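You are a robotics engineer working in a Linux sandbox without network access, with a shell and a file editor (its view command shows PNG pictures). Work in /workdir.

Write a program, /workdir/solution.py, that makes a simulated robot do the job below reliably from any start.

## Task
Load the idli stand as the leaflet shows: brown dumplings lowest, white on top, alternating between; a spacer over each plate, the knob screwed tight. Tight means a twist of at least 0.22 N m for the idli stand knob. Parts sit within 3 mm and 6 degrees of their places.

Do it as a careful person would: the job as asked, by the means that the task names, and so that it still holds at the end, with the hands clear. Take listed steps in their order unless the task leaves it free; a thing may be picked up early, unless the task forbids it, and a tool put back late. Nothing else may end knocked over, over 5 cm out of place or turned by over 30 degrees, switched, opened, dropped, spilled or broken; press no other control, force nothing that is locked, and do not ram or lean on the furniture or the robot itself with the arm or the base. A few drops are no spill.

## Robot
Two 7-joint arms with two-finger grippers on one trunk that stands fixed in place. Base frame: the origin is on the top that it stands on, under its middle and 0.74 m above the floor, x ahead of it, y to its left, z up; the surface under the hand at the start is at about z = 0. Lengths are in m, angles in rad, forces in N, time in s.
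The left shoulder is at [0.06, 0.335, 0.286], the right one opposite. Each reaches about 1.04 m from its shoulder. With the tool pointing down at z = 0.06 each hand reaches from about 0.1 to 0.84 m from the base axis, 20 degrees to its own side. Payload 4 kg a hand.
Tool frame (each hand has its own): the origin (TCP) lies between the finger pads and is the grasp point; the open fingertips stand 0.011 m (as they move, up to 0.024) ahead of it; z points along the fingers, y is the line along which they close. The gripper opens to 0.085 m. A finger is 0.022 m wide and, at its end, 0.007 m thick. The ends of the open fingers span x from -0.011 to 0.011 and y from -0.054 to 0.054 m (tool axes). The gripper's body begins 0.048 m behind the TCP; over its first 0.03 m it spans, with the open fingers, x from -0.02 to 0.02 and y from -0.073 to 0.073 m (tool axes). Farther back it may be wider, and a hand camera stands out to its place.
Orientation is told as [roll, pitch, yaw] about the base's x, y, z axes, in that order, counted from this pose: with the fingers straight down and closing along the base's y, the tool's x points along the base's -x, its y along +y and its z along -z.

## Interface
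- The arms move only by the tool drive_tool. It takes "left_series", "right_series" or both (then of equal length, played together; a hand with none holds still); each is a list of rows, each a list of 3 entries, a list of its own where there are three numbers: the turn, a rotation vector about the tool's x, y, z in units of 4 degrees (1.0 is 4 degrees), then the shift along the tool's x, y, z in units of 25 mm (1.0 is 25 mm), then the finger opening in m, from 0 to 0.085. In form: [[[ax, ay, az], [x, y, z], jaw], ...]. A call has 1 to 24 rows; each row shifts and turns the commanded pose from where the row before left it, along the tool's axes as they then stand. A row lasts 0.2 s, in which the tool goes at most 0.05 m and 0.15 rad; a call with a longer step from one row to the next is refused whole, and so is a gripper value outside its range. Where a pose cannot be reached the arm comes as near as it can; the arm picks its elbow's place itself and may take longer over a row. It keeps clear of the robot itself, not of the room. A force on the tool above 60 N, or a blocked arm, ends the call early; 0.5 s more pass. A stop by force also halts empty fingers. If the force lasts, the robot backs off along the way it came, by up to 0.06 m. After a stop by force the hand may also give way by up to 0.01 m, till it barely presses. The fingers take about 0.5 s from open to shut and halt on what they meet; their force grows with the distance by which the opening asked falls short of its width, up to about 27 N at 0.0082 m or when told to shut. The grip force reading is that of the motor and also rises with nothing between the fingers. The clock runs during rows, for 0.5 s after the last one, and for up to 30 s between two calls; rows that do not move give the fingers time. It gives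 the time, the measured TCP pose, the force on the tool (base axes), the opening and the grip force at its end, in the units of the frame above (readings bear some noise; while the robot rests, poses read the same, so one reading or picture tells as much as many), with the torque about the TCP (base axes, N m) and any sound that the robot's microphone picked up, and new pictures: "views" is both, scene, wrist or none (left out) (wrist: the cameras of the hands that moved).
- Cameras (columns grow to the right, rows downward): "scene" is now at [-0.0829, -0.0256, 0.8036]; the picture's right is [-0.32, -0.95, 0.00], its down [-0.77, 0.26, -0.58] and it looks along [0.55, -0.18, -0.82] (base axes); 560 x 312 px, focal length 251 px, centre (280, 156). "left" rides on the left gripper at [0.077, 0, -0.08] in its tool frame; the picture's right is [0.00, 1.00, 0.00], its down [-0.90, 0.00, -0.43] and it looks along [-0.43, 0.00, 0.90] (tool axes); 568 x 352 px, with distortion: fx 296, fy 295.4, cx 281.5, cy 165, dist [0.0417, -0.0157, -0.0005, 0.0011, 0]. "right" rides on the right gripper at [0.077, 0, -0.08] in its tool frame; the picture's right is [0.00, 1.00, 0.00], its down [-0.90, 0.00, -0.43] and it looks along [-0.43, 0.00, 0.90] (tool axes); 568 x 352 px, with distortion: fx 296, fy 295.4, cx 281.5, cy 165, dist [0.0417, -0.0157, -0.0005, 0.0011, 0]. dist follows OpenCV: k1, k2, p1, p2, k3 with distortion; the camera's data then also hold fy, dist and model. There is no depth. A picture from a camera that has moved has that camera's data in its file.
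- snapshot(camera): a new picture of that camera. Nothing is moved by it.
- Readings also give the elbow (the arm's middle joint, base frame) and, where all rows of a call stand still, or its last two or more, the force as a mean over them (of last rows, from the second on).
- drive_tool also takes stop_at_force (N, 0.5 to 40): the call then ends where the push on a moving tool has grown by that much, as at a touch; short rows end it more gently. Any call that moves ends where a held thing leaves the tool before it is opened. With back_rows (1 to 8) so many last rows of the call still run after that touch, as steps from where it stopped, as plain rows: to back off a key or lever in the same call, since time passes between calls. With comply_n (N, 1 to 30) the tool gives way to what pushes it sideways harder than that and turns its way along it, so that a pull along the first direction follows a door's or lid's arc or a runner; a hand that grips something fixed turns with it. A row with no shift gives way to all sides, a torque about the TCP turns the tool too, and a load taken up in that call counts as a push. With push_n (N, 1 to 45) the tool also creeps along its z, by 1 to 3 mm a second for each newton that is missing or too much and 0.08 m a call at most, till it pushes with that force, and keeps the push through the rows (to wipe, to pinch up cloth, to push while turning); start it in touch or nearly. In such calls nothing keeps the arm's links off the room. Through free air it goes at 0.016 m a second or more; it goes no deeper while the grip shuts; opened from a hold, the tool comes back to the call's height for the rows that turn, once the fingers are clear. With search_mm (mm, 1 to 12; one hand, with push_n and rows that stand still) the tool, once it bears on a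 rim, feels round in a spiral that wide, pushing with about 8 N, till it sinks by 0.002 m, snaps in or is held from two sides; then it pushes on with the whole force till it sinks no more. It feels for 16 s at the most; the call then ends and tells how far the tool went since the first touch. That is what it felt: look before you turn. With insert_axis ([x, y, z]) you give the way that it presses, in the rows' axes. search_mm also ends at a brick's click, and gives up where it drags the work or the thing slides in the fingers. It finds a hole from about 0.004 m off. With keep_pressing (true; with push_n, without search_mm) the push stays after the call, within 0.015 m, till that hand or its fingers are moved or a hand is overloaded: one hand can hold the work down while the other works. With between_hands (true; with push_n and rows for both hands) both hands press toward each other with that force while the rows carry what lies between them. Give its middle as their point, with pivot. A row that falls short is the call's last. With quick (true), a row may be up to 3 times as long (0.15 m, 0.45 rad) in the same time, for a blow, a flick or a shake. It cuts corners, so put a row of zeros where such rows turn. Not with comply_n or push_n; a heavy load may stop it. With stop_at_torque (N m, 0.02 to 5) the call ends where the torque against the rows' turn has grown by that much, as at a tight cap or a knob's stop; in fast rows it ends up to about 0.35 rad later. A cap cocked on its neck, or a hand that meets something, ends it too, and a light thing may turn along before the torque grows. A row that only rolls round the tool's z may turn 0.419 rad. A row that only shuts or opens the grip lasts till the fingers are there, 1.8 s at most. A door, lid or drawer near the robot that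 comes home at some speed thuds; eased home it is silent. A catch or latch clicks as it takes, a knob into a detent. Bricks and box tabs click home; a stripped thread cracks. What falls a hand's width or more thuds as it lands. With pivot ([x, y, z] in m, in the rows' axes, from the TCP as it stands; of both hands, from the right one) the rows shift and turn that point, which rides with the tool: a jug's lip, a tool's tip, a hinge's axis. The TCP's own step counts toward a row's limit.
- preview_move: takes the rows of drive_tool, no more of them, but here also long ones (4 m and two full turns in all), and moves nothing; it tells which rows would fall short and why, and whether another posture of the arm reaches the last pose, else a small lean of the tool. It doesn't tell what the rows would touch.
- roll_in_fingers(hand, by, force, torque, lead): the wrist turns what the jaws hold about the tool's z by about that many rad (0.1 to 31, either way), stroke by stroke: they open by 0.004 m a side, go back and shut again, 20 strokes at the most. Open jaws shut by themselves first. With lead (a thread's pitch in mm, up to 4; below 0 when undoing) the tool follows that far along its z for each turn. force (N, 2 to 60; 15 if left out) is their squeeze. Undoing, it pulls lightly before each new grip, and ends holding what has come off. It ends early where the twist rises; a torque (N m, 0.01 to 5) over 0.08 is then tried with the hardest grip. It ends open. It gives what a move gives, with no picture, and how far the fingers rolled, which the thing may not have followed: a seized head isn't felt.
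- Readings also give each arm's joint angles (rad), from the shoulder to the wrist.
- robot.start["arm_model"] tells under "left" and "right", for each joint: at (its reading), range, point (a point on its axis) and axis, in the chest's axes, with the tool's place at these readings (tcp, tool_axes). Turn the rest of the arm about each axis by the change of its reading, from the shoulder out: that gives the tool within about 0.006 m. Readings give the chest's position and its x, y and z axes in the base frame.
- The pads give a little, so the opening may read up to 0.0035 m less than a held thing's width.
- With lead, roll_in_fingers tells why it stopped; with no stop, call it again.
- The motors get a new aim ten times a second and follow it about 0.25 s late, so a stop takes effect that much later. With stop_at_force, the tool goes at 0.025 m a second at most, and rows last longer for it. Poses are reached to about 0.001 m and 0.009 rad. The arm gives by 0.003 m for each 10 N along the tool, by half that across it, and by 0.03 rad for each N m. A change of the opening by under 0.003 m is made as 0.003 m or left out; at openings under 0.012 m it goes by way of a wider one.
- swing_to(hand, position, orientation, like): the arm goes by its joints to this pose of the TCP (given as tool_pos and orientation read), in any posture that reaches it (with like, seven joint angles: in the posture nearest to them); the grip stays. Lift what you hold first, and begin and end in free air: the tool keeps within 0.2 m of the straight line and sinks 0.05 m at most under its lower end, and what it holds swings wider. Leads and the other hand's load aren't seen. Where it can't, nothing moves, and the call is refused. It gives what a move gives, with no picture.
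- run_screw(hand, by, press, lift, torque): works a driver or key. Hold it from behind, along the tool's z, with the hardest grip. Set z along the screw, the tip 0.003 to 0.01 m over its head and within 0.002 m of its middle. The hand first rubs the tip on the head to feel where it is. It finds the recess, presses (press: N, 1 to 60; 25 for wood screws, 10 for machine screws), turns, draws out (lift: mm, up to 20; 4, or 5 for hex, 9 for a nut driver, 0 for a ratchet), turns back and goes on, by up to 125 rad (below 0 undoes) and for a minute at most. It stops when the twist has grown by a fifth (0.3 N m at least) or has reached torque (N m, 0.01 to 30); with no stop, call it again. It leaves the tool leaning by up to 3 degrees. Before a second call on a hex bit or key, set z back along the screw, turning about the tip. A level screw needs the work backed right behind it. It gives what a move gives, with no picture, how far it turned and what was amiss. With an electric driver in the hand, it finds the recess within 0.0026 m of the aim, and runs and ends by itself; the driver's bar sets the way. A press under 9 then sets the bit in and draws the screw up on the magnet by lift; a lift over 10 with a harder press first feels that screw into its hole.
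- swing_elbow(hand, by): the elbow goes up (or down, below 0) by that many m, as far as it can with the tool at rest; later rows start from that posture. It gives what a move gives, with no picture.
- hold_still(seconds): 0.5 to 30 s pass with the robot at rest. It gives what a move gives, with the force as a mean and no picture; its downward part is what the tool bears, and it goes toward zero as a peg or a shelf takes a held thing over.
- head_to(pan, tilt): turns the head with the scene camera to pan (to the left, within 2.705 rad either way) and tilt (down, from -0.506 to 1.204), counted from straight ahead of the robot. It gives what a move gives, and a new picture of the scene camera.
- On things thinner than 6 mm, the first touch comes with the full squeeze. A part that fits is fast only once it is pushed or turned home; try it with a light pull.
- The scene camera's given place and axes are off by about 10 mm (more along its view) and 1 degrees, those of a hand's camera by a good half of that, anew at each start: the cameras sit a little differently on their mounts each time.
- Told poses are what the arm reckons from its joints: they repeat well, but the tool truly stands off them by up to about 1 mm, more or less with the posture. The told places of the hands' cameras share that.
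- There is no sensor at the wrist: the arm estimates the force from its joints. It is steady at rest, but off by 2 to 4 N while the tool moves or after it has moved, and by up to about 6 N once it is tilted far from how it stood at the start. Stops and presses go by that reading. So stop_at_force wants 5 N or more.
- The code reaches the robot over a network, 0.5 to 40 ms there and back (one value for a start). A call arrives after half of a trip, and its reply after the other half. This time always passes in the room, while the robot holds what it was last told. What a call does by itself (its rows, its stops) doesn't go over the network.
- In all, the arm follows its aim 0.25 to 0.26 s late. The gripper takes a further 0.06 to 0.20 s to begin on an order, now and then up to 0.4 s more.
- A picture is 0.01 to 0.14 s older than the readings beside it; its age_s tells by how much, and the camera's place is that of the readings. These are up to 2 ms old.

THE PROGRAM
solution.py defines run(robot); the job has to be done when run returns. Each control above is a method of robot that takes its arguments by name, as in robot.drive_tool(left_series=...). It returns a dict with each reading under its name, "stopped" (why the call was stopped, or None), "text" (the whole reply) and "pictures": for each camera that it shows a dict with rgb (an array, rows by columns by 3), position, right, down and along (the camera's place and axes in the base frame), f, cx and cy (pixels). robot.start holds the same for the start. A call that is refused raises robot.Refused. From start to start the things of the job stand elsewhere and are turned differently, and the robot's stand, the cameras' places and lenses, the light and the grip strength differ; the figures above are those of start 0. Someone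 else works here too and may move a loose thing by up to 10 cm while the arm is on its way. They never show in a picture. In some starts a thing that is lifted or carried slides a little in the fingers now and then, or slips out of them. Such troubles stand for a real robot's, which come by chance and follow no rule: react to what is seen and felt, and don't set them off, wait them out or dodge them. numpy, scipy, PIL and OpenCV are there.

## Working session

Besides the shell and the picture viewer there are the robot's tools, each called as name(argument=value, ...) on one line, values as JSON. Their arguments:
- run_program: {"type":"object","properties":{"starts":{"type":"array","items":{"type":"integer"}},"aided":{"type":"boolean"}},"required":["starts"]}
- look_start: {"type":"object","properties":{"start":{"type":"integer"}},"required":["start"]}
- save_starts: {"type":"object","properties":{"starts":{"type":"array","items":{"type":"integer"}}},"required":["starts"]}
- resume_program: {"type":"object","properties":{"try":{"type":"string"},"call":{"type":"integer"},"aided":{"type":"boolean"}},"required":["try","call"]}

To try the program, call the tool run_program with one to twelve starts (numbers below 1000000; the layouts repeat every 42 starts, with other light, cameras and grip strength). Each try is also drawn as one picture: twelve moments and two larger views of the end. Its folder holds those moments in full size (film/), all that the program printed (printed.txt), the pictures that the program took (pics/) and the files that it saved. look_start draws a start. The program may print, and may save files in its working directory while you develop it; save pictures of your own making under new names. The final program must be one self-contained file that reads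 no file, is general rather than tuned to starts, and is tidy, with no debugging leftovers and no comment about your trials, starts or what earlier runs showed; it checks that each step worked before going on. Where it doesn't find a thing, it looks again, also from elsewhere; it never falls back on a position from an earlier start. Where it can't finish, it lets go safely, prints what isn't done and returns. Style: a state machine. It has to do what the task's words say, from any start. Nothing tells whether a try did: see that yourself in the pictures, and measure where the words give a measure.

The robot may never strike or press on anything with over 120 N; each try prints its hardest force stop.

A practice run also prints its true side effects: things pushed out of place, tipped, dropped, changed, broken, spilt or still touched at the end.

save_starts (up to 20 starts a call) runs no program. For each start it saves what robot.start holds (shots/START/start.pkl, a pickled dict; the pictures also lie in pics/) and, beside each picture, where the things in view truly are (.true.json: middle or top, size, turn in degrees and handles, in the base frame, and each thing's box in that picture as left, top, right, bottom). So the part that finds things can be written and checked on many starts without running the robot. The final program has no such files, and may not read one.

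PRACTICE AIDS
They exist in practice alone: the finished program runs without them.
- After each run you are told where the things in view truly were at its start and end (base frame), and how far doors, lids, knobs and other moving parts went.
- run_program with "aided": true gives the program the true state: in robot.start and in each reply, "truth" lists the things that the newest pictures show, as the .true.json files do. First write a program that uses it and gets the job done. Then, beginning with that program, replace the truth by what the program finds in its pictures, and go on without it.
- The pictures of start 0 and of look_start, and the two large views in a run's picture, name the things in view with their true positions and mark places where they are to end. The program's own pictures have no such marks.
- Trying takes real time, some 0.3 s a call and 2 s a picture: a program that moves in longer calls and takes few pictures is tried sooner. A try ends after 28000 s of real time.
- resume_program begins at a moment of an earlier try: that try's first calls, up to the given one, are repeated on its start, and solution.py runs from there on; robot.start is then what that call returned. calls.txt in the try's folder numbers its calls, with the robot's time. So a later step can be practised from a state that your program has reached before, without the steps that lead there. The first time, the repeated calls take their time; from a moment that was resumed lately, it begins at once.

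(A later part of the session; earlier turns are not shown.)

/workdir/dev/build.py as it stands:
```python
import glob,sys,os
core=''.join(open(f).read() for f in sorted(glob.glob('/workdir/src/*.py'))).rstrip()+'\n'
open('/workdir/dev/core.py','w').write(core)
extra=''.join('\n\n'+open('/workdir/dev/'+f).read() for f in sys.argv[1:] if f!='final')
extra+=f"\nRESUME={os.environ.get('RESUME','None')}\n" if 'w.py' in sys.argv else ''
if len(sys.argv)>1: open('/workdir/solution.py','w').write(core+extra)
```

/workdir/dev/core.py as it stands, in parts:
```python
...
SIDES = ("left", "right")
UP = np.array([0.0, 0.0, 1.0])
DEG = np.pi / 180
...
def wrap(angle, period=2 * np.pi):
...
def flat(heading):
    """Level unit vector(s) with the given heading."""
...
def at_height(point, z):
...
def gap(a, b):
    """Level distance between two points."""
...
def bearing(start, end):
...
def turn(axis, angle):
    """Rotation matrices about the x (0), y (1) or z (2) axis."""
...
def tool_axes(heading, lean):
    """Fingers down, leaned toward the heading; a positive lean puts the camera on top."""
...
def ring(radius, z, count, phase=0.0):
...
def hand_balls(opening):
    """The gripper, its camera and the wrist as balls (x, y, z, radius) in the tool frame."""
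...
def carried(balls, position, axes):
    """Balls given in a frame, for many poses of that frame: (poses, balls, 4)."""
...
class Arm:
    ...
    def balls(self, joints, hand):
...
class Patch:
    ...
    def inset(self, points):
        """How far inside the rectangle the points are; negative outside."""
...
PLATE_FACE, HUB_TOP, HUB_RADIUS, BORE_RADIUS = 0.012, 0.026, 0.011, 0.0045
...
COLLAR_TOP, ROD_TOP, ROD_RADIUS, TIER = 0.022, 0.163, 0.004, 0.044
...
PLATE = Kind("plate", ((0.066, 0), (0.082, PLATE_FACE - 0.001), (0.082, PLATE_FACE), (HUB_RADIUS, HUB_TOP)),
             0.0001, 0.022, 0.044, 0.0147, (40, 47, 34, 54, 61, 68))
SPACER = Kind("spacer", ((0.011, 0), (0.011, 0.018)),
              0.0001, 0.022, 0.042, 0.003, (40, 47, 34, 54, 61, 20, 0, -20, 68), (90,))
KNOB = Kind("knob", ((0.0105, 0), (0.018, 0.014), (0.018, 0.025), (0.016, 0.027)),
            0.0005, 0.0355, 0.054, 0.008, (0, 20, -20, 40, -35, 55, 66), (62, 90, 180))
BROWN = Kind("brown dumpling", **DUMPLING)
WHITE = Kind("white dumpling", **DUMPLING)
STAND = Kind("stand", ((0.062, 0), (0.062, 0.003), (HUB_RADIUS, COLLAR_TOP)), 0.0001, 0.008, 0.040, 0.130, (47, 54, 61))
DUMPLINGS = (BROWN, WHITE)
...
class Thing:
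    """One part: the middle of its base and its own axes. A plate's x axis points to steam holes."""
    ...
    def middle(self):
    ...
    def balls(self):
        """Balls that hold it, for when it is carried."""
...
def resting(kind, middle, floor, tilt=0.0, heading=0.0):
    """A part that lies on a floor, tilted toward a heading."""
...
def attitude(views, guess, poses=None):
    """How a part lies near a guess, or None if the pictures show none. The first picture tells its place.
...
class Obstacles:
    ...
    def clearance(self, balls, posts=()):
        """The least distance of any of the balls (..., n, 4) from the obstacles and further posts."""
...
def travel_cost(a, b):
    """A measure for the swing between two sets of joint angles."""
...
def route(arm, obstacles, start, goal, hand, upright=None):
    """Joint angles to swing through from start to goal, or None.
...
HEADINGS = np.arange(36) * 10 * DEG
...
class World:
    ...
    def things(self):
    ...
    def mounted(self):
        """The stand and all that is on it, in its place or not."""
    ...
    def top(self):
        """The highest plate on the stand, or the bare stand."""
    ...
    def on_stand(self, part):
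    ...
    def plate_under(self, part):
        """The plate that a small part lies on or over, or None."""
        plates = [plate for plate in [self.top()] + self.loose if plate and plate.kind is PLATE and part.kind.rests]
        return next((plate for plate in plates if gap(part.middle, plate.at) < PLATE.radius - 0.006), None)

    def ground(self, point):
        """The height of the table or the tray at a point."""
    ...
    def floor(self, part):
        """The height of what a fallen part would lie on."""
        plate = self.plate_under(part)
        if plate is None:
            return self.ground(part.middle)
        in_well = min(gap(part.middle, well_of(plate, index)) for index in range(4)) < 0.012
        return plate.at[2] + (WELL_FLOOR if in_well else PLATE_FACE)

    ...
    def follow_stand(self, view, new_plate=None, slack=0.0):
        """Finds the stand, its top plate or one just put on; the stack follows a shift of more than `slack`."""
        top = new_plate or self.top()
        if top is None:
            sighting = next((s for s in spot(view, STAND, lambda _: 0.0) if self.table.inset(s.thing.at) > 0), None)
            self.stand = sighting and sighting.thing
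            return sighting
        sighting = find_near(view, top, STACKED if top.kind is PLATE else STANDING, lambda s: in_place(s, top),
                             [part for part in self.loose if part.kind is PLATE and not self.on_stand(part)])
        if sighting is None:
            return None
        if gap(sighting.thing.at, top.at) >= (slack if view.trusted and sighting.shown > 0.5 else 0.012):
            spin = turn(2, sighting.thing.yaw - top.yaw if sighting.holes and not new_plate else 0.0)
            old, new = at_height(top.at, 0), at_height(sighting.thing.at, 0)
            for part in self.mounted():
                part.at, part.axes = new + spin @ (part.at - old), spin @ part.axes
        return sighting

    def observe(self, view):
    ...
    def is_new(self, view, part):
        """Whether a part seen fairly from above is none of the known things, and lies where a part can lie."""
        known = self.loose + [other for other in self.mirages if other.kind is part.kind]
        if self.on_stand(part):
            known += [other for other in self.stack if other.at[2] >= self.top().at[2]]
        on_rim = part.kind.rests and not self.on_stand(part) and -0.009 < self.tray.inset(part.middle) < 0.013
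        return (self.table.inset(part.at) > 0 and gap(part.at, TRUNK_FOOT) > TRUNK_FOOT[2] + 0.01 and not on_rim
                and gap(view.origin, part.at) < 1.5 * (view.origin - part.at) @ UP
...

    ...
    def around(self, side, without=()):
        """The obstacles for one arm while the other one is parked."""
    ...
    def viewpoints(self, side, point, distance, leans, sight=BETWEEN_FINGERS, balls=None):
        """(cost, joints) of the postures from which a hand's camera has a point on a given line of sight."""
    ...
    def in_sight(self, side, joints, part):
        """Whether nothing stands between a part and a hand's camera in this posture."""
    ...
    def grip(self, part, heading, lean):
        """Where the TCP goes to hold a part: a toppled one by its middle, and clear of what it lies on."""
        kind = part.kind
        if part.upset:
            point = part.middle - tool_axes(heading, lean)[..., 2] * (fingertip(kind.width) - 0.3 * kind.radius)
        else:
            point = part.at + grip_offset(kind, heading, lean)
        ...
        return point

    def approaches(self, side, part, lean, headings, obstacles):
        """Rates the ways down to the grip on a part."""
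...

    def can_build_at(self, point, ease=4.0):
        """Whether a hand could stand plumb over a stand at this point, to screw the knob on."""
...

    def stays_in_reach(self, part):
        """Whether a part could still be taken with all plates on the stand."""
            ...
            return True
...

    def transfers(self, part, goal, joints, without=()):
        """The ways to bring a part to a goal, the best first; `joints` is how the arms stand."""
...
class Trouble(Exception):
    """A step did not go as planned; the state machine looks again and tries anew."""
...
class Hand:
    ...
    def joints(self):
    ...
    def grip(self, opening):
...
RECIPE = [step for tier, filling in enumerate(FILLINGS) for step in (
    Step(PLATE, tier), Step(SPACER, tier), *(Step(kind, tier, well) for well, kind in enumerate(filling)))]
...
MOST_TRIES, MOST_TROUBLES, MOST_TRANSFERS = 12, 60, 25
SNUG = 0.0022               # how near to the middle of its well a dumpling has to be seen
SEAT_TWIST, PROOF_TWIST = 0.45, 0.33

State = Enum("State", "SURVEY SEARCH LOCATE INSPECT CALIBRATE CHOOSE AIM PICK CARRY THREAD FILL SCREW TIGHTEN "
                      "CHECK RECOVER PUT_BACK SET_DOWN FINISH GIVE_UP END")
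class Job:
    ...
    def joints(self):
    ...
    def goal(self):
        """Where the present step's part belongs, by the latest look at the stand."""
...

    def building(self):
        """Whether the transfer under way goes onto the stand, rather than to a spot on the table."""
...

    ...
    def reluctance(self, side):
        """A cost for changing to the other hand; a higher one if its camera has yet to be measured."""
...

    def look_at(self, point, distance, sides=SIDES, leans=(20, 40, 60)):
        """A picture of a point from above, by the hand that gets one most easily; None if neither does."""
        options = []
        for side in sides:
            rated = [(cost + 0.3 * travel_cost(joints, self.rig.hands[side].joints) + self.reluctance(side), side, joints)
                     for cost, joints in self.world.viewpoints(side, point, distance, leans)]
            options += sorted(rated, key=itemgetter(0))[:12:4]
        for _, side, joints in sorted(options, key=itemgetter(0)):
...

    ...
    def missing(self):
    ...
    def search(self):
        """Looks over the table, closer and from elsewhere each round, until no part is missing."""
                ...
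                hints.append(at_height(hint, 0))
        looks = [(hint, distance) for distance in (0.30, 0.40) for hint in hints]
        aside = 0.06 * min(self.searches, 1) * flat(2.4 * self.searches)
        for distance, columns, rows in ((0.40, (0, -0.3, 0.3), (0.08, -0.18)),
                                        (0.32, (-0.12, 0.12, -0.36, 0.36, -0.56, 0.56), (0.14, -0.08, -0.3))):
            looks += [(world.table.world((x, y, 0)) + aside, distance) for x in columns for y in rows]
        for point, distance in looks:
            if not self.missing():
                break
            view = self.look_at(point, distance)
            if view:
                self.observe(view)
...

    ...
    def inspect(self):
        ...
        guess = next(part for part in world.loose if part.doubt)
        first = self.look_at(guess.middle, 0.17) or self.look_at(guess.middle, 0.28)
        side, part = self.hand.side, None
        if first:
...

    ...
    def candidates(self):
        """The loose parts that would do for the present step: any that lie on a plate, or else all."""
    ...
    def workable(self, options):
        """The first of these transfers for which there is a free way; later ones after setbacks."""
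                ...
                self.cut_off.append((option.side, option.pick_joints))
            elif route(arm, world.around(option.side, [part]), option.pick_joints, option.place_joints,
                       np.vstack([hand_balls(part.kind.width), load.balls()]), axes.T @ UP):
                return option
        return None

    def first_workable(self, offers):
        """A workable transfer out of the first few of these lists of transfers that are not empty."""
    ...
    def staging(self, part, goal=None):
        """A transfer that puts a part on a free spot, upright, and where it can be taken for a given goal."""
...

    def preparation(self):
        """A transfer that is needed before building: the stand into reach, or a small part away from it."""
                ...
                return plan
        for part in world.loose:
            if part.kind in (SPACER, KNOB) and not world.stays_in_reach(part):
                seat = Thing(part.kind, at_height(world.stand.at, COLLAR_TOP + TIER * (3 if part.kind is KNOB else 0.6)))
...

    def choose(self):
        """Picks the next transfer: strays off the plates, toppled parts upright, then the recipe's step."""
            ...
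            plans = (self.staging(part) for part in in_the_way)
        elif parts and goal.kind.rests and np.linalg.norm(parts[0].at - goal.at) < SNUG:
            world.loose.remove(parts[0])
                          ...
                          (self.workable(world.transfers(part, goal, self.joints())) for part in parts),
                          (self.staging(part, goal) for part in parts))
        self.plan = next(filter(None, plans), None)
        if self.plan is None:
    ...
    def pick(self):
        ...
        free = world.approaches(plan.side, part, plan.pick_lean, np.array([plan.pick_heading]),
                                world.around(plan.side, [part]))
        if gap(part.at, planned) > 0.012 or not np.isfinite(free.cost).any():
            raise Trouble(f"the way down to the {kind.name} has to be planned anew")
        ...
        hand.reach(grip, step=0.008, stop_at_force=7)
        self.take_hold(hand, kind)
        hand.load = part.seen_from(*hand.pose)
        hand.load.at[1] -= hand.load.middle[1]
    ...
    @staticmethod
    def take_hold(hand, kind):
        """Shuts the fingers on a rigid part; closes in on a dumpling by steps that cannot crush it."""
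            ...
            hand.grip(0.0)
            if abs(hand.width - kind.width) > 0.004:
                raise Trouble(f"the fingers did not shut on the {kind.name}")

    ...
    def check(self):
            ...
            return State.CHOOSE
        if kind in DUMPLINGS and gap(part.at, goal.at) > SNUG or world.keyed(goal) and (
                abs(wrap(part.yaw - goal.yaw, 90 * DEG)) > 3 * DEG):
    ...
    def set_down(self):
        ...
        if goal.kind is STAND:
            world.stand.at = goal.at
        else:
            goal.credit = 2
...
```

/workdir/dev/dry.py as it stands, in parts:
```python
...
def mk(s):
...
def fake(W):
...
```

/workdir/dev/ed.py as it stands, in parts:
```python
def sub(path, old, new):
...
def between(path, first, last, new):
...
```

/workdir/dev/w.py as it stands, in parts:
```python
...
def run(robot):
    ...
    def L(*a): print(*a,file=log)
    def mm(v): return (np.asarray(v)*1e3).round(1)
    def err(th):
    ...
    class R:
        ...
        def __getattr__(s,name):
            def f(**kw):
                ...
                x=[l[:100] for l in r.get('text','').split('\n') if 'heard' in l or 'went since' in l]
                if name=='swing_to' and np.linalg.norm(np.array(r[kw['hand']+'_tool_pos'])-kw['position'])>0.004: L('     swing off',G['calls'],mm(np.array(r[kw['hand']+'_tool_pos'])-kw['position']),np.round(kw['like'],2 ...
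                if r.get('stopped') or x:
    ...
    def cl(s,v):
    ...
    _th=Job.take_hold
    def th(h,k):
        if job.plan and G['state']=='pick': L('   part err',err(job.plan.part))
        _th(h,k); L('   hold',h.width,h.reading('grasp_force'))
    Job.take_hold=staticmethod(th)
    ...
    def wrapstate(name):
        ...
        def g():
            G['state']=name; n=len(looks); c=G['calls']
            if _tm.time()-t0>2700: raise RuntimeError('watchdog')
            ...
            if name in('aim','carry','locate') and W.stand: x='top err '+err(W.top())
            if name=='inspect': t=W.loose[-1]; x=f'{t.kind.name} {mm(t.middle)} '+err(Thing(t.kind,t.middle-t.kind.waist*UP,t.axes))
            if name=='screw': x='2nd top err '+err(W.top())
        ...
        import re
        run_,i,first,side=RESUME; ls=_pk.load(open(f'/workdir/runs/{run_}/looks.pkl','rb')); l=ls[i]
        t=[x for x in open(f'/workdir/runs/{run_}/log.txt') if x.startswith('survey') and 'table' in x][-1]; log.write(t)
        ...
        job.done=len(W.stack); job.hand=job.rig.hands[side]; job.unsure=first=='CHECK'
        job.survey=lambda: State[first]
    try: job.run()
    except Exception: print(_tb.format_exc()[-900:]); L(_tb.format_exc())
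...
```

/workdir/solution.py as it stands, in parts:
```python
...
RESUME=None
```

```bash
cd /workdir/dev; nproc; cat > e4.py <<'E'
from ed import *
sub(W,"on_rim = part.kind.rests and not self.on_stand(part) and -0.009","on_rim = part.kind is BROWN and not self.on_stand(part) and -0.009")
sub(J,"SNUG = 0.0022               # how near to the middle of its well a dumpling has to be seen","SNUG = (0.0018, 0.0026)     # how near to its well's middle a dumpling has to be seen: at first, after setbacks")
sub(J,'''    def building(self):''','''    def snug(self):
        return np.interp(self.tries, (0, 3), SNUG)

    def building(self):''')
sub(J,"np.linalg.norm(parts[0].at - goal.at) < SNUG:","np.linalg.norm(parts[0].at - goal.at) < SNUG[0]:")
sub(J,"gap(part.at, goal.at) > SNUG or","gap(part.at, goal.at) > self.snug() or")
E
./py e4.py; ./py build.py; cat > u7.py <<'E'
import glob,re
n=0
for f in sorted(glob.glob('/workdir/runs/0[345]*/log.txt')):
    s=open(f).read()
    if s.count('survey [')!=1: continue
    n+=1; L=s.split('\n'); ev=[]; ch=''
    for i,x in enumerate(L):
        if x.startswith('choose') and '-> ' in x: ch=x
        if 'TROUBLE' in x and any(k in x for k in('left the tool','slipped','does not sit')):
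            m=re.search(r'#(\d+) (.*?) (left|right) lean.*from (\[.*?\]) to (\[.*?\])',ch)
            nx=[y for y in L[i:i+14] if y.startswith('inspect') and m and m[2] in y]
            ev.append(f"   {x.split()[0]:6s} #{m[1]} {m[2]} {m[4]}->{m[5]} :: {nx[0].split(m[2])[1][:70] if nx else '-'}" if m else x[:80])
    print(f.split('/')[3],len(ev)); print('\n'.join(ev)) if ev else 0
E
./py u7.py | cut -c1-170
```

```text
2
034_start1 5
   pick   #7 spacer [462.5 128.1   0. ]->[227.1 197.6  92. ] :: -
   pick   #9 white dumpling [337.3  36.    4. ]->[189.7 170.5  68. ] :: -
   carry  #9 white dumpling [337.3  36.    4. ]->[189.7 170.5  68. ] :: -
   carry  #10 brown dumpling [ 255.  -162.2    4. ]->[254.1 160.5  68. ] :: -
   pick   #11 white dumpling [264.5 -27.5   4. ]->[263.7 224.6  68. ] :: -
034_start10 0
034_start5 7
   pick   #11 white dumpling [ 368.8 -452.9    4. ]->[ 390.9 -212.9   68. ] :: -
   carry  #11 white dumpling [ 368.8 -452.9    4. ]->[ 390.9 -212.9   68. ] :: -
   pick   #15 white dumpling [ 230.1 -516.4    4. ]->[ 319.4 -257.7  112. ] :: -
   carry  #15 white dumpling [ 230.1 -516.4    4. ]->[ 319.4 -257.7  112. ] :: -
   pick   #15 white dumpling [ 295.9 -587.     4. ]->[ 320.1 -256.9  112. ] :: -
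   pick   #16 white dumpling [ 363.6 -589.4    4. ]->[ 384.1 -245.1  112. ] :: -
   pick   #16 white dumpling [ 363.8 -589.     4. ]->[ 384.1 -245.1  112. ] :: -
034_start9 5
   pick   #3 brown dumpling [286.7 -31.3   4. ]->[303.2 163.6  24. ] :: -
   carry  #3 brown dumpling [286.7 -31.3   4. ]->[303.2 163.6  24. ] :: -
   carry  #4 brown dumpling [ 359.2 -104.9    4. ]->[298.4  98.7  24. ] :: -
   pick   #9 white dumpling [354.5 -36.8   4. ]->[287.7 131.4  68. ] :: -
   carry  #9 white dumpling [354.5 -36.8   4. ]->[287.7 131.4  68. ] :: -
042_start1 3
   carry  #5 brown dumpling [328.1 -99.4   4. ]->[270.7 188.4  24. ] :: -
   carry  #10 brown dumpling [ 255.6 -163.2    4. ]->[252.8 159.7  68. ] ::  [ 255.7 -161.5   16. ] [ 0.7 -0.5 -0.5] tilt0/0
   carry  #10 brown dumpling [ 255.6 -163.2    4. ]->[252.8 159.7  68. ] ::  [ 255.7 -161.5   16. ] [ 0.7 -0.5 -0.5] tilt0/0
042_start10 2
   carry  #11 white dumpling [299.4 -43.9   4. ]->[701.7  28.7  68. ] ::  [300.5 -45.   16. ] [-0.5 -0.  -0.5] tilt0/0
   carry  #11 white dumpling [299.4 -43.9   4. ]->[701.7  28.7  68. ] ::  [300.5 -45.   16. ] [-0.5 -0.  -0.5] tilt0/0
042_start7 2
   carry  #8 brown dumpling [ 335.5 -134.8    4. ]->[326.  223.2  68. ] :: -
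   pick   #14 white dumpling [262.8 -73.6   4. ]->[310.  191.5 112. ] ::  [263.4 -83.4  16. ] [-0.6  0.6 -0.5] tilt0/0
042_start9 0
043_start42 3
   pick   #13 spacer [353.8 170.    0. ]->[561.8  -3.6 136. ] ::  [339.3 139.1  11. ] [-0.7 -1.9  1. ] tilt90/90
   carry  #13 spacer [343.8 146.9  11. ]->[114.3 164.1   0. ] ::  [410.5 140.4  11. ] [-1.5 -7.6  1. ] tilt90/90
   pick   #16 white dumpling [ 177.1 -112.4    4. ]->[608.2  -7.  112. ] :: -
043_start44 0
043_start45 2
   carry  #11 white dumpling [276.  -72.4   4. ]->[316.3 188.4  68. ] ::  [316.1 186.6  80. ] [ 0.1 -0.4 -0.5] tilt0/0
   carry  #12 plate [400.5 641.8   0. ]->[270.9 193.9 110. ] :: -
043_start48 0
043_start50 0
043_start53 0
043_start54 3
   fill   #5 brown dumpling [ 440.1 -546.     4. ]->[ 326.3 -312.3   24. ] ::  [ 327.7 -304.5   36. ] [-0.3  1.5 -3.5] tilt0/20
   pick   #5 brown dumpling [ 327.7 -304.5   24. ]->[ 326.9 -311.5   24. ] ::  where one seemed to lie [('
   pick   #12 plate [346.6 199.2   0. ]->[ 316. -267.  110.] :: -
047_start13 1
   carry  #4 brown dumpling [ 360.9 -100.3    4. ]->[236.9  68.4  24. ] ::  [ 358.9 -101.4   16. ] [ 0.9  1.6 -0.5] tilt0/0
047_start14 1
   carry  #15 white dumpling [278.7 -41.8   4. ]->[314.3 205.6 112. ] ::  [273.6 -58.   16. ] [-116.4   90.    -0.5] tilt0/0
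047_start17 0
047_start19 0
047_start23 0
047_start29 2
   carry  #10 brown dumpling [167.3 -28.7   4. ]->[ 547.2 -147.6   68. ] ::  [172.9 -27.5  16. ] [ 0.9 -0.5 -0.5] tilt0/0
   pick   #11 white dumpling [ 317.9 -148.7    4. ]->[585.9 -94.9  68. ] ::  [ 497.  -152.8   95.8] [  3.  -45.8  15.3] tilt92/0
047_start46 3
   carry  #5 brown dumpling [ 250.2 -118.     4. ]->[547.4 153.4  24. ] :: -
   pick   #7 spacer [318.1 111.    0. ]->[507.6 180.1  92. ] ::  [372.6  71.2   9. ] [-1.4  0.2  0. ] tilt0/180
   carry  #14 white dumpling [238.3 -52.6   4. ]->[469.1 205.4 112. ] :: -
047_start50 3
   pick   #0 plate [428.9 385.1   0. ]->[309.5 189.1  22. ] :: -
   carry  #9 white dumpling [356.5   7.9   4. ]->[263.2 191.9  68. ] ::  [355.9   7.8  16. ] [ 0.9 -0.2 -0.5] tilt0/0
   carry  #14 white dumpling [422.7 -62.3   4. ]->[281.7 223.3 112. ] ::  where one seemed to lie [('
050_start19 0
051_start19 0
054_start19 0
055_start47 6
   carry  #8 brown dumpling [ 297.8 -518.1    4. ]->[ 337.7 -173.1   68. ] ::  [ 328.6 -417.5   16. ] [-1.4  0.5 -0.5] tilt0/0
   carry  #8 brown dumpling [ 328.6 -417.5    4. ]->[ 337.8 -172.9   68. ] :: -
   pick   #15 white dumpling [ 228.1 -518.     4. ]->[ 316.  -254.7  112. ] :: -
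   carry  #16 white dumpling [ 361.  -589.9    4. ]->[ 380.5 -246.6  112. ] ::  [ 480.8 -351.    17. ] [2.8 1.  8.5] tilt135/135
   carry  #16 white dumpling [ 361.  -589.9    4. ]->[ 380.5 -246.6  112. ] ::  [ 480.8 -351.    17. ] [2.8 1.  8.5] tilt135/135
   pick   #16 white dumpling [ 288.1 -387.6    4. ]->[ 380.6 -244.8  112. ] :: -
055_start57 0
055_start58 1
   carry  #8 brown dumpling [ 231.2 -179.1    4. ]->[518.3   5.5  68. ] ::  [ 229.4 -175.9   16. ] [ 0.4 -0.9 -0.5] tilt0/0
055_start60 0
055_start62 0
055_start63 1
   carry  #2 brown dumpling [438.4  12.    4. ]->[523.2 183.7  24. ] ::  [437.5  11.1  16. ] [ 0.5 -0.9 -0.5] tilt0/0
055_start64 2
   pick   #7 spacer [514.1 -29.6   0. ]->[440.1 157.5  92. ] ::  [511.9 -30.8   9. ] [-0.1 -0.8  0. ] tilt0/0
   carry  #8 brown dumpling [ 279.6 -112.1    4. ]->[464.6 196.1  68. ] ::  [529.8 211.5  17. ] [ 1.8 -3.5  8.5] tilt135/135
055_start66 6
   carry  #11 white dumpling [343.4  22.2   4. ]->[442.7 258.2  68. ] ::  [495.  135.7  12. ] [-4.   1.7  3.5] tilt0/135
   carry  #11 white dumpling [495.  135.7   0. ]->[442.7 258.2  68. ] ::  [496.  135.8  12. ] [-3.   1.8  3.5] tilt0/135
   carry  #11 white dumpling [496.  135.8   0. ]->[442.8 258.3  68. ] ::  [495.4 135.5  17. ] [-3.6  1.5  8.5] tilt135/135
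   pick   #13 spacer [128.3 201.9   0. ]->[400.4 242.5 136. ] ::  [147.3 254.1   9. ] [-0.7  1.1  0. ] tilt0/0
   pick   #13 spacer [147.3 254.1   0. ]->[400.4 242.5 136. ] ::  [149.1 269.5  11. ] [-0.9  0.5  1. ] tilt90/90
   carry  #14 white dumpling [475. -13.   4.]->[358.8 262.6 112. ] :: -
055_start67 4
   carry  #8 brown dumpling [ 371.5 -168.7    4. ]->[352.8 162.9  68. ] ::  [401.2 -12.2  21. ] [ 4.2 -0.2  8.5] tilt135/135
   carry  #8 brown dumpling [ 307.  -240.6    4. ]->[352.7 163.4  68. ] ::  [ 334.1 -219.8   16. ] [ 0.1  0.2 -0.5] tilt0/0
   pick   #13 spacer [146.4 498.6   0. ]->[358.4 118.8 136. ] ::  [141.3 506.4   9. ] [0.3 0.4 0. ] tilt0/0
   carry  #18 knob [520.   4.   0.]->[358.1 118.6 154. ] ::  [431.2  56.9   7.5] n/a
055_start68 0
055_start69 2
   carry  #7 spacer [ 426.4 -221.     0. ]->[412.7 -44.   92. ] ::  [ 407.2 -150.5   11. ] [-0.8  0.5  1. ] tilt90/90
   carry  #15 white dumpling [715.5 -52.1   4. ]->[366.3 -44.7 112. ] ::  [418.8 -92.3 124. ] [-27.2 -15.3  43.5] tilt0/0
055_start70 3
   pick   #7 spacer [173.  235.9   0. ]->[335.9 148.   92. ] ::  [162.9 233.7   9. ] [-0.1  0.7  0. ] tilt0/0
   carry  #7 spacer [162.9 233.7   0. ]->[335.9 148.   92. ] ::  [293.4 185.6  87. ] [0.4 0.6 2. ] tilt0/3
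   pick   #15 white dumpling [115.9 -68.9   4. ]->[304.4 115.  112. ] ::  [ 157.5 -100.3   16. ] [-14.5 108.7  -0.5] tilt0/0
```

```bash
cd /workdir/dev; cat > inj.py <<'E'
"""Planner coverage: drop the present small part at random and see whether a plan exists."""
from dry import *
import copy
def drop(W,kind,rng,mode,src):
    for _ in range(2000):
        if mode=='stand': p=W.stand.at+rng.uniform(0.07,0.15)*flat(rng.uniform(0,6.3))
        elif mode=='way': u=rng.random(); p=u*W.stand.at+(1-u)*src+np.r_[rng.normal(0,0.08,2),0]
        else: p=src+np.r_[rng.normal(0,0.035,2),0]
        p=at_height(p,0); r=kind.radius
        if W.table.inset(p)<0.01 or gap(p,(0,0))<0.056+r or W.leaflet.inset(p)>-r: continue
        if -r<W.tray.inset(p)<0.006+r: continue
        if any(gap(p,a.shoulder)<0.06+r for a in W.arms.values()): continue
        if gap(p,W.stand.at)<(0.062+r if kind is SPACER else 0.075+r): continue
        if any(gap(p,t.middle)<t.kind.radius+r for t in W.loose): continue
        tilt=rng.choice((0,)+kind.rests)*DEG
        return resting(kind,p,W.ground(p),tilt,rng.uniform(0,6.3))
def go(s):
    job,made=mk(s); W=job.world; rng=np.random.default_rng(s+SEED); out=[]
    while job.done<len(RECIPE) and job.tries<3:
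        try: job.choose()
        except Trouble: job.tries+=1; continue
        p=job.plan
        if p.part is W.stand: W.stand.at=p.goal.at; continue
        W.loose.remove(p.part)
        if job.building() and p.part.kind.rests and (p.part.kind not in DUMPLINGS or rng.random()<0.35):
            mode=rng.choice(['stand','stand','way','near']); part=drop(W,p.part.kind,rng,mode,p.part.at); W.loose.append(part); t0=time.time()
            job.cut_off=[]
            plan=job.staging(part) if part.upset else job.workable(W.transfers(part,job.goal(),job.joints())) or job.staging(part,job.goal())
            line=f"{s} #{job.done} {part.kind.name[:6]} {mode} tilt {part.tilt/DEG:.0f} d {gap(part.middle,W.stand.at)*1e3:.0f} at {part.middle[:2]} {time.time()-t0:.0f}s "+(f"ok {plan.cost:.1f} {plan.pick_lean/DEG:.0f}/{plan.place_lean/DEG:.0f}" if plan else 'NONE')
            print(line,flush=True)
            if not plan: pickle.dump((W,job.done),open(f'/tmp/inj_{s}_{job.done}_{SEED}.pkl','wb'))
            W.loose.remove(part)
        if job.building(): W.stack.append(p.goal); job.done+=1; job.tries=0
        else: W.loose.append(p.goal)
SEED=int(sys.argv[1])
from multiprocessing import Pool
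with Pool(2) as P: P.map(go,[int(a) for a in sys.argv[2:]] or range(30),1)
E
timeout 570 ./py inj.py 0 > o1.txt 2>&1; wc -l o1.txt; grep -c NONE o1.txt; grep NONE o1.txt; tail -3 o1.txt
```

```text
239 o1.txt
12
1 #13 spacer stand tilt 0 d 77 at [0.274 0.138] 26s NONE
4 #1 spacer way tilt 90 d 88 at [0.598 0.181] 0s NONE
3 #8 brown  stand tilt 135 d 94 at [0.234 0.282] 0s NONE
9 #13 spacer stand tilt 90 d 77 at [0.279 0.184] 0s NONE
12 #1 spacer way tilt 0 d 87 at [ 0.38 -0.21] 27s NONE
18 #1 spacer near tilt 0 d 82 at [0.407 0.096] 25s NONE
21 #1 spacer stand tilt 90 d 118 at [0.399 0.028] 0s NONE
21 #7 spacer near tilt 0 d 82 at [0.355 0.182] 30s NONE
21 #16 white  stand tilt 92 d 95 at [0.511 0.098] 0s NONE
22 #13 spacer stand tilt 0 d 85 at [0.519 0.194] 31s NONE
25 #7 spacer stand tilt 90 d 82 at [0.279 0.097] 0s NONE
24 #13 spacer stand tilt 0 d 82 at [0.436 0.17 ] 28s NONE
29 #2 brown  near tilt 0 d 150 at [ 0.394 -0.142] 1s ok 4.4 10/10
28 #4 brown  way tilt 0 d 108 at [0.228 0.163] 1s ok 3.0 0/0
29 #3 brown  stand tilt 135 d 119 at [ 0.658 -0.112] 2s ok 5.7 -18/66
```

```bash
cd /workdir/dev; cat > u8.py <<'E'
from dry import *
for name in sys.argv[1:]:
    W,done=pickle.load(open(f'/tmp/inj_{name}.pkl','rb'))
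    KK={k.name:k for k in(PLATE,SPACER,KNOB,BROWN,WHITE,STAND)}
    for t in W.things(): t.kind=KK[t.kind.name]
    p=W.loose[-1]; rad=bearing(p.middle,W.stand.at)
    print(name,p.middle,W.stand.at,'near',[(t.kind.name,round(gap(t.middle,p.middle)*1e3)) for t in W.loose if t is not p and gap(t.middle,p.middle)<0.16],'tray',W.tray.inset(p.middle),'leaflet',W.leaflet.inset(p.middle),'pointing',wrap(bearing((0,0),p.axes[:,2])-rad)/DEG)
    H=rad+np.arange(72)*5*DEG
    for side in SIDES:
        ob=W.around(side,[p])
        for lean in (-42,-30,-18,-6,6,18,30,42,54,66):
            c=W.approaches(side,p,lean*DEG,H,ob).cost.min(1)
            g=W.grip(p,H,lean*DEG); cl=ob.clearance(carried(hand_balls(p.kind.clear),g,tool_axes(H,lean*DEG)))
            print(' ',side,lean,[(int(i*5),round(c[i],1)) for i in np.flatnonzero(np.isfinite(c))],'best clearance %.1f at %d'%(cl.max()*1e3,cl.argmax()*5))
E
./py u8.py 3_8_0 21_16_0 21_1_0 | cut -c1-200
```

```text
3_8_0 [0.234 0.282 0.017] [0.271 0.196 0.   ] near [] tray -0.2419292081049638 leaflet -0.29118704395834527 pointing 28.537611274734633
  left -42 [] best clearance 6.0 at 180
  left -30 [] best clearance 5.2 at 180
  left -18 [] best clearance 4.7 at 180
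  left -6 [] best clearance 4.5 at 180
  left 6 [] best clearance 2.6 at 0
  left 18 [] best clearance 4.7 at 0
  left 30 [] best clearance 5.2 at 0
  left 42 [] best clearance 6.0 at 0
  left 54 [] best clearance 6.4 at 0
  left 66 [(350, np.float64(4.3))] best clearance 5.7 at 0
  right -42 [] best clearance 6.0 at 180
  right -30 [] best clearance 5.2 at 180
  right -18 [] best clearance 4.7 at 180
  right -6 [(180, np.float64(2.5))] best clearance 4.5 at 180
  right 6 [(0, np.float64(3.1))] best clearance 2.6 at 0
  right 18 [] best clearance 4.7 at 0
  right 30 [] best clearance 5.2 at 0
  right 42 [] best clearance 6.0 at 0
  right 54 [] best clearance 6.4 at 0
  right 66 [] best clearance 5.7 at 0
21_16_0 [0.511 0.098 0.018] [0.427 0.143 0.   ] near [] tray -0.03923767739220696 leaflet -0.06651231003566542 pointing -145.4394175713364
  left -42 [] best clearance -9.0 at 145
  left -30 [] best clearance -5.5 at 155
  left -18 [] best clearance -1.7 at 165
  left -6 [] best clearance -8.2 at 155
  left 6 [] best clearance -5.8 at 340
  left 18 [] best clearance -7.0 at 335
  left 30 [(355, np.float64(4.1))] best clearance 4.1 at 355
  left 42 [] best clearance -6.8 at 330
  left 54 [] best clearance -9.9 at 320
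  left 66 [] best clearance -10.7 at 315
  right -42 [] best clearance -9.0 at 145
  right -30 [] best clearance -5.5 at 155
  right -18 [] best clearance -1.7 at 165
  right -6 [] best clearance -8.2 at 155
  right 6 [] best clearance -5.8 at 340
  right 18 [] best clearance -7.0 at 335
  right 30 [(355, np.float64(3.1))] best clearance 4.1 at 355
  right 42 [] best clearance -6.8 at 330
  right 54 [] best clearance -9.9 at 320
  right 66 [] best clearance -10.7 at 315
21_1_0 [0.399 0.028 0.015] [0.427 0.143 0.   ] near [('brown dumpling', 101), ('brown dumpling', 92), ('brown dumpling', 158), ('brown dumpling', 41), ('white dumpling', 132), ('brown dumpling', 158),
  left -42 [] best clearance -2.6 at 135
  left -30 [] best clearance -2.3 at 135
  left -18 [] best clearance -2.1 at 135
  left -6 [] best clearance -1.1 at 110
  left 6 [] best clearance -1.1 at 100
  left 18 [] best clearance -2.1 at 315
  left 30 [] best clearance -2.3 at 315
  left 42 [] best clearance -1.7 at 320
  left 54 [] best clearance -2.4 at 320
  left 66 [] best clearance -6.9 at 315
  right -42 [] best clearance -2.6 at 135
  right -30 [] best clearance -2.3 at 135
  right -18 [] best clearance -2.1 at 135
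  right -6 [] best clearance -1.1 at 110
  right 6 [] best clearance -1.1 at 100
  right 18 [] best clearance -2.1 at 315
  right 30 [] best clearance -2.3 at 315
  right 42 [] best clearance -1.7 at 320
  right 54 [] best clearance -2.4 at 320
  right 66 [] best clearance -6.9 at 315
```

```bash
cd /workdir/dev; cat > e4.py <<'E'
from ed import *
sub(W,'''        return next((plate for plate in plates if gap(part.middle, plate.at) < PLATE.radius - 0.006), None)
''','''        return next((plate for plate in plates
                     if gap(part.middle, plate.at) < PLATE.radius - 0.006 and part.middle[2] > plate.at[2]), None)
''')
sub(W,'''        plate = self.plate_under(part)
        return (plate.at[2] + PLATE_FACE if plate else part.bottom) + 0.0025
''','''        if part.kind is STAND:
            return max(other.at[2] + other.kind.height for other in self.mounted()) + 0.0015
        plate = self.plate_under(part)
        return (plate.at[2] + PLATE_FACE if plate else part.bottom) + 0.0025
''')
sub(W,'''            spin = turn(2, sighting.thing.yaw - top.yaw if sighting.holes and not new_plate else 0.0)
            old, new = at_height(top.at, 0), at_height(sighting.thing.at, 0)
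            for part in self.mounted():
                part.at, part.axes = new + spin @ (part.at - old), spin @ part.axes
        return sighting
''','''            self.shift_stand(top.at, sighting.thing.at,
                             sighting.thing.yaw - top.yaw if sighting.holes and not new_plate else 0.0)
        return sighting

    def shift_stand(self, old, new, angle=0.0):
        """Takes the stand and all that is on it from one point to another, turning it about that point."""
        old, new, spin = at_height(old, 0), at_height(new, 0), turn(2, angle)
        for part in self.mounted():
            part.at, part.axes = new + spin @ (part.at - old), spin @ part.axes
''')
between(W,"    def can_build_at(self","    def stays_in_reach",'''    def has_room_at(self, point):
        """Whether the stand, as far as it is loaded, could be put at this point."""
        radius = PLATE.radius if self.stack else STAND.radius
        return (self.tray.inset(point) < -STAND.radius - 0.006 and self.leaflet.inset(point) < -PLATE.radius
                and self.table.inset(point) > PLATE.radius
                and all(gap(point, part.middle) > radius + part.kind.radius + 0.004 for part in self.loose))

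    def can_build_at(self, point, ease=4.0):
        """Whether a hand could stand plumb over a stand at this point, to screw the knob on."""
        knob = Thing(KNOB, at_height(point, ROD_TOP))
        return any(self.approaches(side, knob, 0.0, HEADINGS[::3], self.around(side, self.mounted())).cost.min() < ease
                   for side in SIDES)

''')
sub(J,'''    def look_at(self, point, distance, sides=SIDES, leans=(20, 40, 60)):
        """A picture of a point from above, by the hand that gets one most easily; None if neither does."""
        options = []
        for side in sides:
            rated = [(cost + 0.3 * travel_cost(joints, self.rig.hands[side].joints) + self.reluctance(side), side, joints)
                     for cost, joints in self.world.viewpoints(side, point, distance, leans)]
''','''    def look_at(self, point, distance, sides=SIDES, leans=(20, 40, 60), part=None):
        """A picture of a point, by the hand that gets one most easily; None if neither does.

        With `part`, nothing may stand between the camera and that part.
        """
        options = []
        for side in sides:
            now = self.rig.hands[side].joints
            rated = [(cost + 0.3 * travel_cost(joints, now) + self.reluctance(side), side, joints)
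                     for cost, joints in self.world.viewpoints(side, point, distance, leans)
                     if part is None or self.world.in_sight(side, joints, part)]
''')
sub(J,'''        looks = [(hint, distance) for distance in (0.30, 0.40) for hint in hints]
''','''        looks = [(hint, distance, None) for distance in (0.30, 0.40) for hint in hints]
        if world.fallen and world.stack:    # under the rim of the plates
            looks += [(point, 0.25, Thing(SPACER, point))
                      for point in world.stand.at + ring(PLATE.radius - 0.004, 0, 4, self.searches)]
''')
sub(J,'''            looks += [(world.table.world((x, y, 0)) + aside, distance) for x in columns for y in rows]
        for point, distance in looks:
            if not self.missing():
                break
            view = self.look_at(point, distance)
''','''            looks += [(world.table.world((x, y, 0)) + aside, distance, None) for x in columns for y in rows]
        for point, distance, part in looks:
            if not self.missing():
                break
            view = self.look_at(point, distance, part=part)
''')
sub(J,'''        first = self.look_at(guess.middle, 0.17) or self.look_at(guess.middle, 0.28)
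''','''        first = next(filter(None, (self.look_at(guess.middle, distance, part=part)
                                   for part in (guess, None) for distance in (0.17, 0.28))), None)
''')
sub(J,'''            elif route(arm, world.around(option.side, [part]), option.pick_joints, option.place_joints,
                       np.vstack([hand_balls(part.kind.width), load.balls()]), axes.T @ UP):
''','''            elif part.kind is STAND or route(
                    arm, world.around(option.side, [part]), option.pick_joints, option.place_joints,
                    np.vstack([hand_balls(part.kind.width), load.balls()]), axes.T @ UP):
''')
between(J,"    def preparation(self):","        for part in world.loose:\n            if part.kind in (SPACER, KNOB)",'''    def stand_shift(self, points, ease):
        """A transfer that lifts the stand by its rod to the first of these points at which it can be built on."""
        world = self.world
        return self.first_workable(world.transfers(world.stand, Thing(STAND, point), self.joints(), world.stack)
                                   for point in points if world.has_room_at(point) and world.can_build_at(point, ease))

    def clearing(self, part):
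        """A transfer that takes a neighbour away from a part that no hand can get at."""
        world = self.world
        rims = {other: gap(other.middle, part.middle) - other.kind.radius for other in world.loose if other is not part}
        if not world.on_stand(part):
            rims[world.stand] = gap(world.stand.at, part.middle) - world.top().kind.radius
        for other in sorted((other for other in rims if rims[other] < 0.06), key=rims.get)[:3]:
            if other is world.stand:
                points = sorted(other.at + STAND_SHIFTS, key=lambda point: -gap(point, part.middle))
                plan = self.stand_shift(points[:len(points) // 4], 4.0)
            else:
                plan = self.staging(other)
            if plan:
                part.doubt = bool(part.kind.rests)
                return plan
        return None

    def preparation(self):
        """A transfer that is needed before building: the stand into reach, or a small part away from it."""
        world = self.world
        plan = not world.can_build_at(world.stand.at) and self.stand_shift(world.stand.at + STAND_SHIFTS, 2.0)
        if plan:
            return plan
''')
sub(J,'''SEAT_TWIST, PROOF_TWIST = 0.45, 0.33
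''','''SEAT_TWIST, PROOF_TWIST = 0.45, 0.33
STAND_SHIFTS = np.vstack([ring(radius, 0, 16) for radius in (0.02, 0.03, 0.04, 0.046)])
''')
sub(J,'''                          (self.staging(part, goal) for part in parts))
''','''                          (self.staging(part, goal) for part in parts),
                          map(self.clearing, self.candidates()))
''')
sub(J,'''        if part.upset:
            pointing = bearing((0, 0), part.axes[:, 2])
            return attitude([view]''','''        if part is world.stand:
            return world.follow_stand(view) and part
        if part.upset:
            pointing = bearing((0, 0), part.axes[:, 2])
            return attitude([view]''')
sub(J,'''                                world.around(plan.side, [part]))
        if gap(part.at, planned) > 0.012 or not''','''                                world.around(plan.side, world.mounted() if kind is STAND else [part]))
        if gap(part.at, planned) > 0.012 or not''')
sub(J,'''            world.stand.at = goal.at
''','''            world.shift_stand(world.stand.at, goal.at)
''')
sub(J,'''        self.take_hold(hand, kind)
        hand.load = part''','''        self.take_hold(hand, kind, askew=part.upset and plan.place_lean == plan.pick_lean)
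        hand.load = part''')
sub(J,'''    def take_hold(hand, kind):''','''    def take_hold(hand, kind, askew=False):''')
sub(J,'''            if abs(hand.width - kind.width) > 0.004:
                raise Trouble(f"the fingers did not''','''            if abs(hand.width - kind.width) > (0.011 if askew else 0.004):
                raise Trouble(f"the fingers did not''')
sub(T,'0.0001, 0.008, 0.040, 0.130, (47, 54, 61))','0.0001, 0.007, 0.040, 0.130, (47, 54, 61))')
sub('./w.py',"    def th(h,k):","    def th(h,k,**kw):")
sub('./w.py',"_th(h,k);","_th(h,k,**kw);")
E
./py e4.py; ./py build.py; grep -h "stand" -A3 ../runs/04[37]*/log.txt | grep -A3 "choose.* stand " | cut -c1-160 | head -20; cat > u9.py <<'E'
from dry import *
import glob
for f in sorted(glob.glob('/tmp/inj_*_0.pkl')):
    W,done=pickle.load(open(f,'rb'))
    KK={k.name:k for k in(PLATE,SPACER,KNOB,BROWN,WHITE,STAND)}
    for t in W.things(): t.kind=KK[t.kind.name]
    job=fake(W); job.done=done; p=W.loose[-1]; out=[]
    for k in range(3):
        plan=job.clearing(p); p.doubt=False
        if not plan: out.append('NO CLEARING'); break
        out.append(f'{plan.part.kind.name} {plan.side} {plan.cost:.1f} by {gap(plan.part.at,plan.goal.at)*1e3:.0f}')
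        if plan.part is W.stand: W.shift_stand(W.stand.at,plan.goal.at)
        else: plan.part.at=plan.goal.at
        q=job.staging(p) if p.upset else job.workable(W.transfers(p,job.goal(),job.joints())) or job.staging(p,job.goal())
        if q: out.append(f'then ok {q.cost:.1f} d {gap(p.middle,W.stand.at)*1e3:.0f}'); break
    print(f[5:],out,flush=True)
E
./py u9.py
```

```text
inj_12_1_0.pkl ['stand right 0.6 by 46', 'then ok 2.2 d 132']
inj_18_1_0.pkl ['stand right 0.3 by 46', 'then ok 1.9 d 128']
inj_1_13_0.pkl ['stand right 0.3 by 46', 'then ok 1.9 d 122']
inj_21_16_0.pkl ['stand right 0.3 by 46', 'then ok 3.6 d 141']
inj_21_1_0.pkl ['white dumpling right 1.5 by 180', 'brown dumpling right 2.0 by 250', 'then ok 9.0 d 118']
inj_21_7_0.pkl ['stand right 0.3 by 46', 'then ok 2.1 d 124']
inj_22_13_0.pkl ['stand right 0.2 by 46', 'then ok 2.1 d 131']
inj_24_13_0.pkl ['stand right 0.3 by 46', 'then ok 1.8 d 128']
inj_25_7_0.pkl ['stand right 0.3 by 46', 'then ok 3.8 d 128']
inj_3_8_0.pkl ['stand right 0.3 by 46', 'then ok 6.6 d 140']
inj_4_1_0.pkl ['stand right 0.3 by 46', 'then ok 3.8 d 134']
inj_9_13_0.pkl ['stand right 0.3 by 46', 'then ok 5.3 d 123']
```

```bash
cd /workdir/dev; cat > e4.py <<'E'
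from ed import *
sub('./w.py',"run_,i,first,side=RESUME;","run_,i,first,side,*more=RESUME;")
sub('./w.py',"        job.survey=lambda: State[first]\n","""        def begin():
            for code in more: exec(code,dict(globals(),job=job,W=W,L=L,G=G,mm=mm))
            return State[first]
        job.survey=begin
""")
sub('./w.py',"if name=='inspect': t=W.loose[-1]; x=","if name=='inspect' and len(W.mirages)>mir: t=W.mirages[-1]; x=f'dismissed {t.kind.name} {mm(t.middle)} '+err(t)\n            elif name=='inspect': t=W.loose[-1]; x=")
sub('./w.py',"G['state']=name; n=len(looks);","G['state']=name; mir=len(W.mirages); n=len(looks);")
sub('./w.py',"r[kw['hand']+'_joint angles'],r['text'][:150])","r[kw['hand']+'_joint angles'])")
E
./py e4.py; RESUME="('055_start64',82,'CHECK','left','W.fallen=True')" ./py build.py w.py
```

```text
(no output)
```

resume_program(try="055_start64", call=409, aided=true)

```text
start 64: the program ran to its end; ended at 3011 s after 1262 calls; force stops 0; side effects: none; picture: runs/057_start64/film.png
truly, at the start (base frame, m): idli stand foot middle [0.441, 0.159, 0.081], turned 78.0 degrees; idli plate middle [0.745, 0.066, 0.013], turned -178.0 degrees; brass spacer middle [0.515, -0.029, 0.009], turned 19.0 degrees; ragi dumpling middle [0.406, -0.028, 0.021], turned -173.0 degrees; ragi dumpling middle [0.348, -0.104, 0.021], turned -136.0 degrees; ragi dumpling middle [0.289, -0.18, 0.021], turned -99.0 degrees; ragi dumpling middle [0.204, -0.054, 0.021], turned -62.0 degrees; idli plate middle [0.684, -0.146, 0.013], turned -159.0 degrees; brass spacer middle [0.593, 0.126, 0.009], turned -103.0 degrees; ragi dumpling middle [0.424, -0.163, 0.021], turned -25.0 degrees; rice dumpling middle [0.339, -0.036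, 0.021], turned 12.0 degrees; ragi dumpling middle [0.28, -0.113, 0.021], turned 49.0 degrees; rice dumpling middle [0.221, -0.189, 0.021], turned 86.0 degrees; idli plate middle [1.002, -0.066, 0.013], turned 168.0 degrees; brass spacer middle [0.219, 0.102, 0.009], turned -108.0 degrees; rice dumpling middle [0.415, -0.095, 0.021], turned 123.0 degrees
truly, at the end (base frame, m): idli stand foot middle [0.44, 0.158, 0.081], turned 78.0 degrees; idli plate middle [0.439, 0.159, 0.035], turned -122.0 degrees; brass spacer middle [0.44, 0.158, 0.101], turned 55.0 degrees; ragi dumpling middle [0.484, 0.168, 0.041], turned -165.0 degrees; ragi dumpling middle [0.428, 0.203, 0.041], turned -45.0 degrees; ragi dumpling middle [0.464, 0.196, 0.085], turned 3.0 degrees; ragi dumpling middle [0.394, 0.149, 0.041], turned -34.0 degrees; idli plate middle [0.44, 0.158, 0.079], turned -77.0 degrees; brass spacer middle [0.44, 0.159, 0.057], turned -73.0 degrees; ragi dumpling middle [0.449, 0.113, 0.041], turned -35.0 degrees; rice dumpling middle [0.401, 0.182, 0.085], turned 54.0 degrees; ragi dumpling middle [0.511, 0.227, 0.013], turned -164.0 degrees; rice dumpling middle [0.221, -0.189, 0.021], turned 86.0 degrees; idli plate middle [1.002, -0.066, 0.013], turned 168.0 degrees; brass spacer middle [0.219, 0.102, 0.009], turned -108.0 degrees; rice dumpling middle [0.36, -0.105, 0.021], turned 121.0 degrees
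PICK: the brown dumpling is not where it was
Not done: brown dumpling of tier 2 and the 8 steps after it.
tilted [('brown dumpling', [511.0, 227.0, -3.5], 135)]
done 10 troubles 1 real 1265
```

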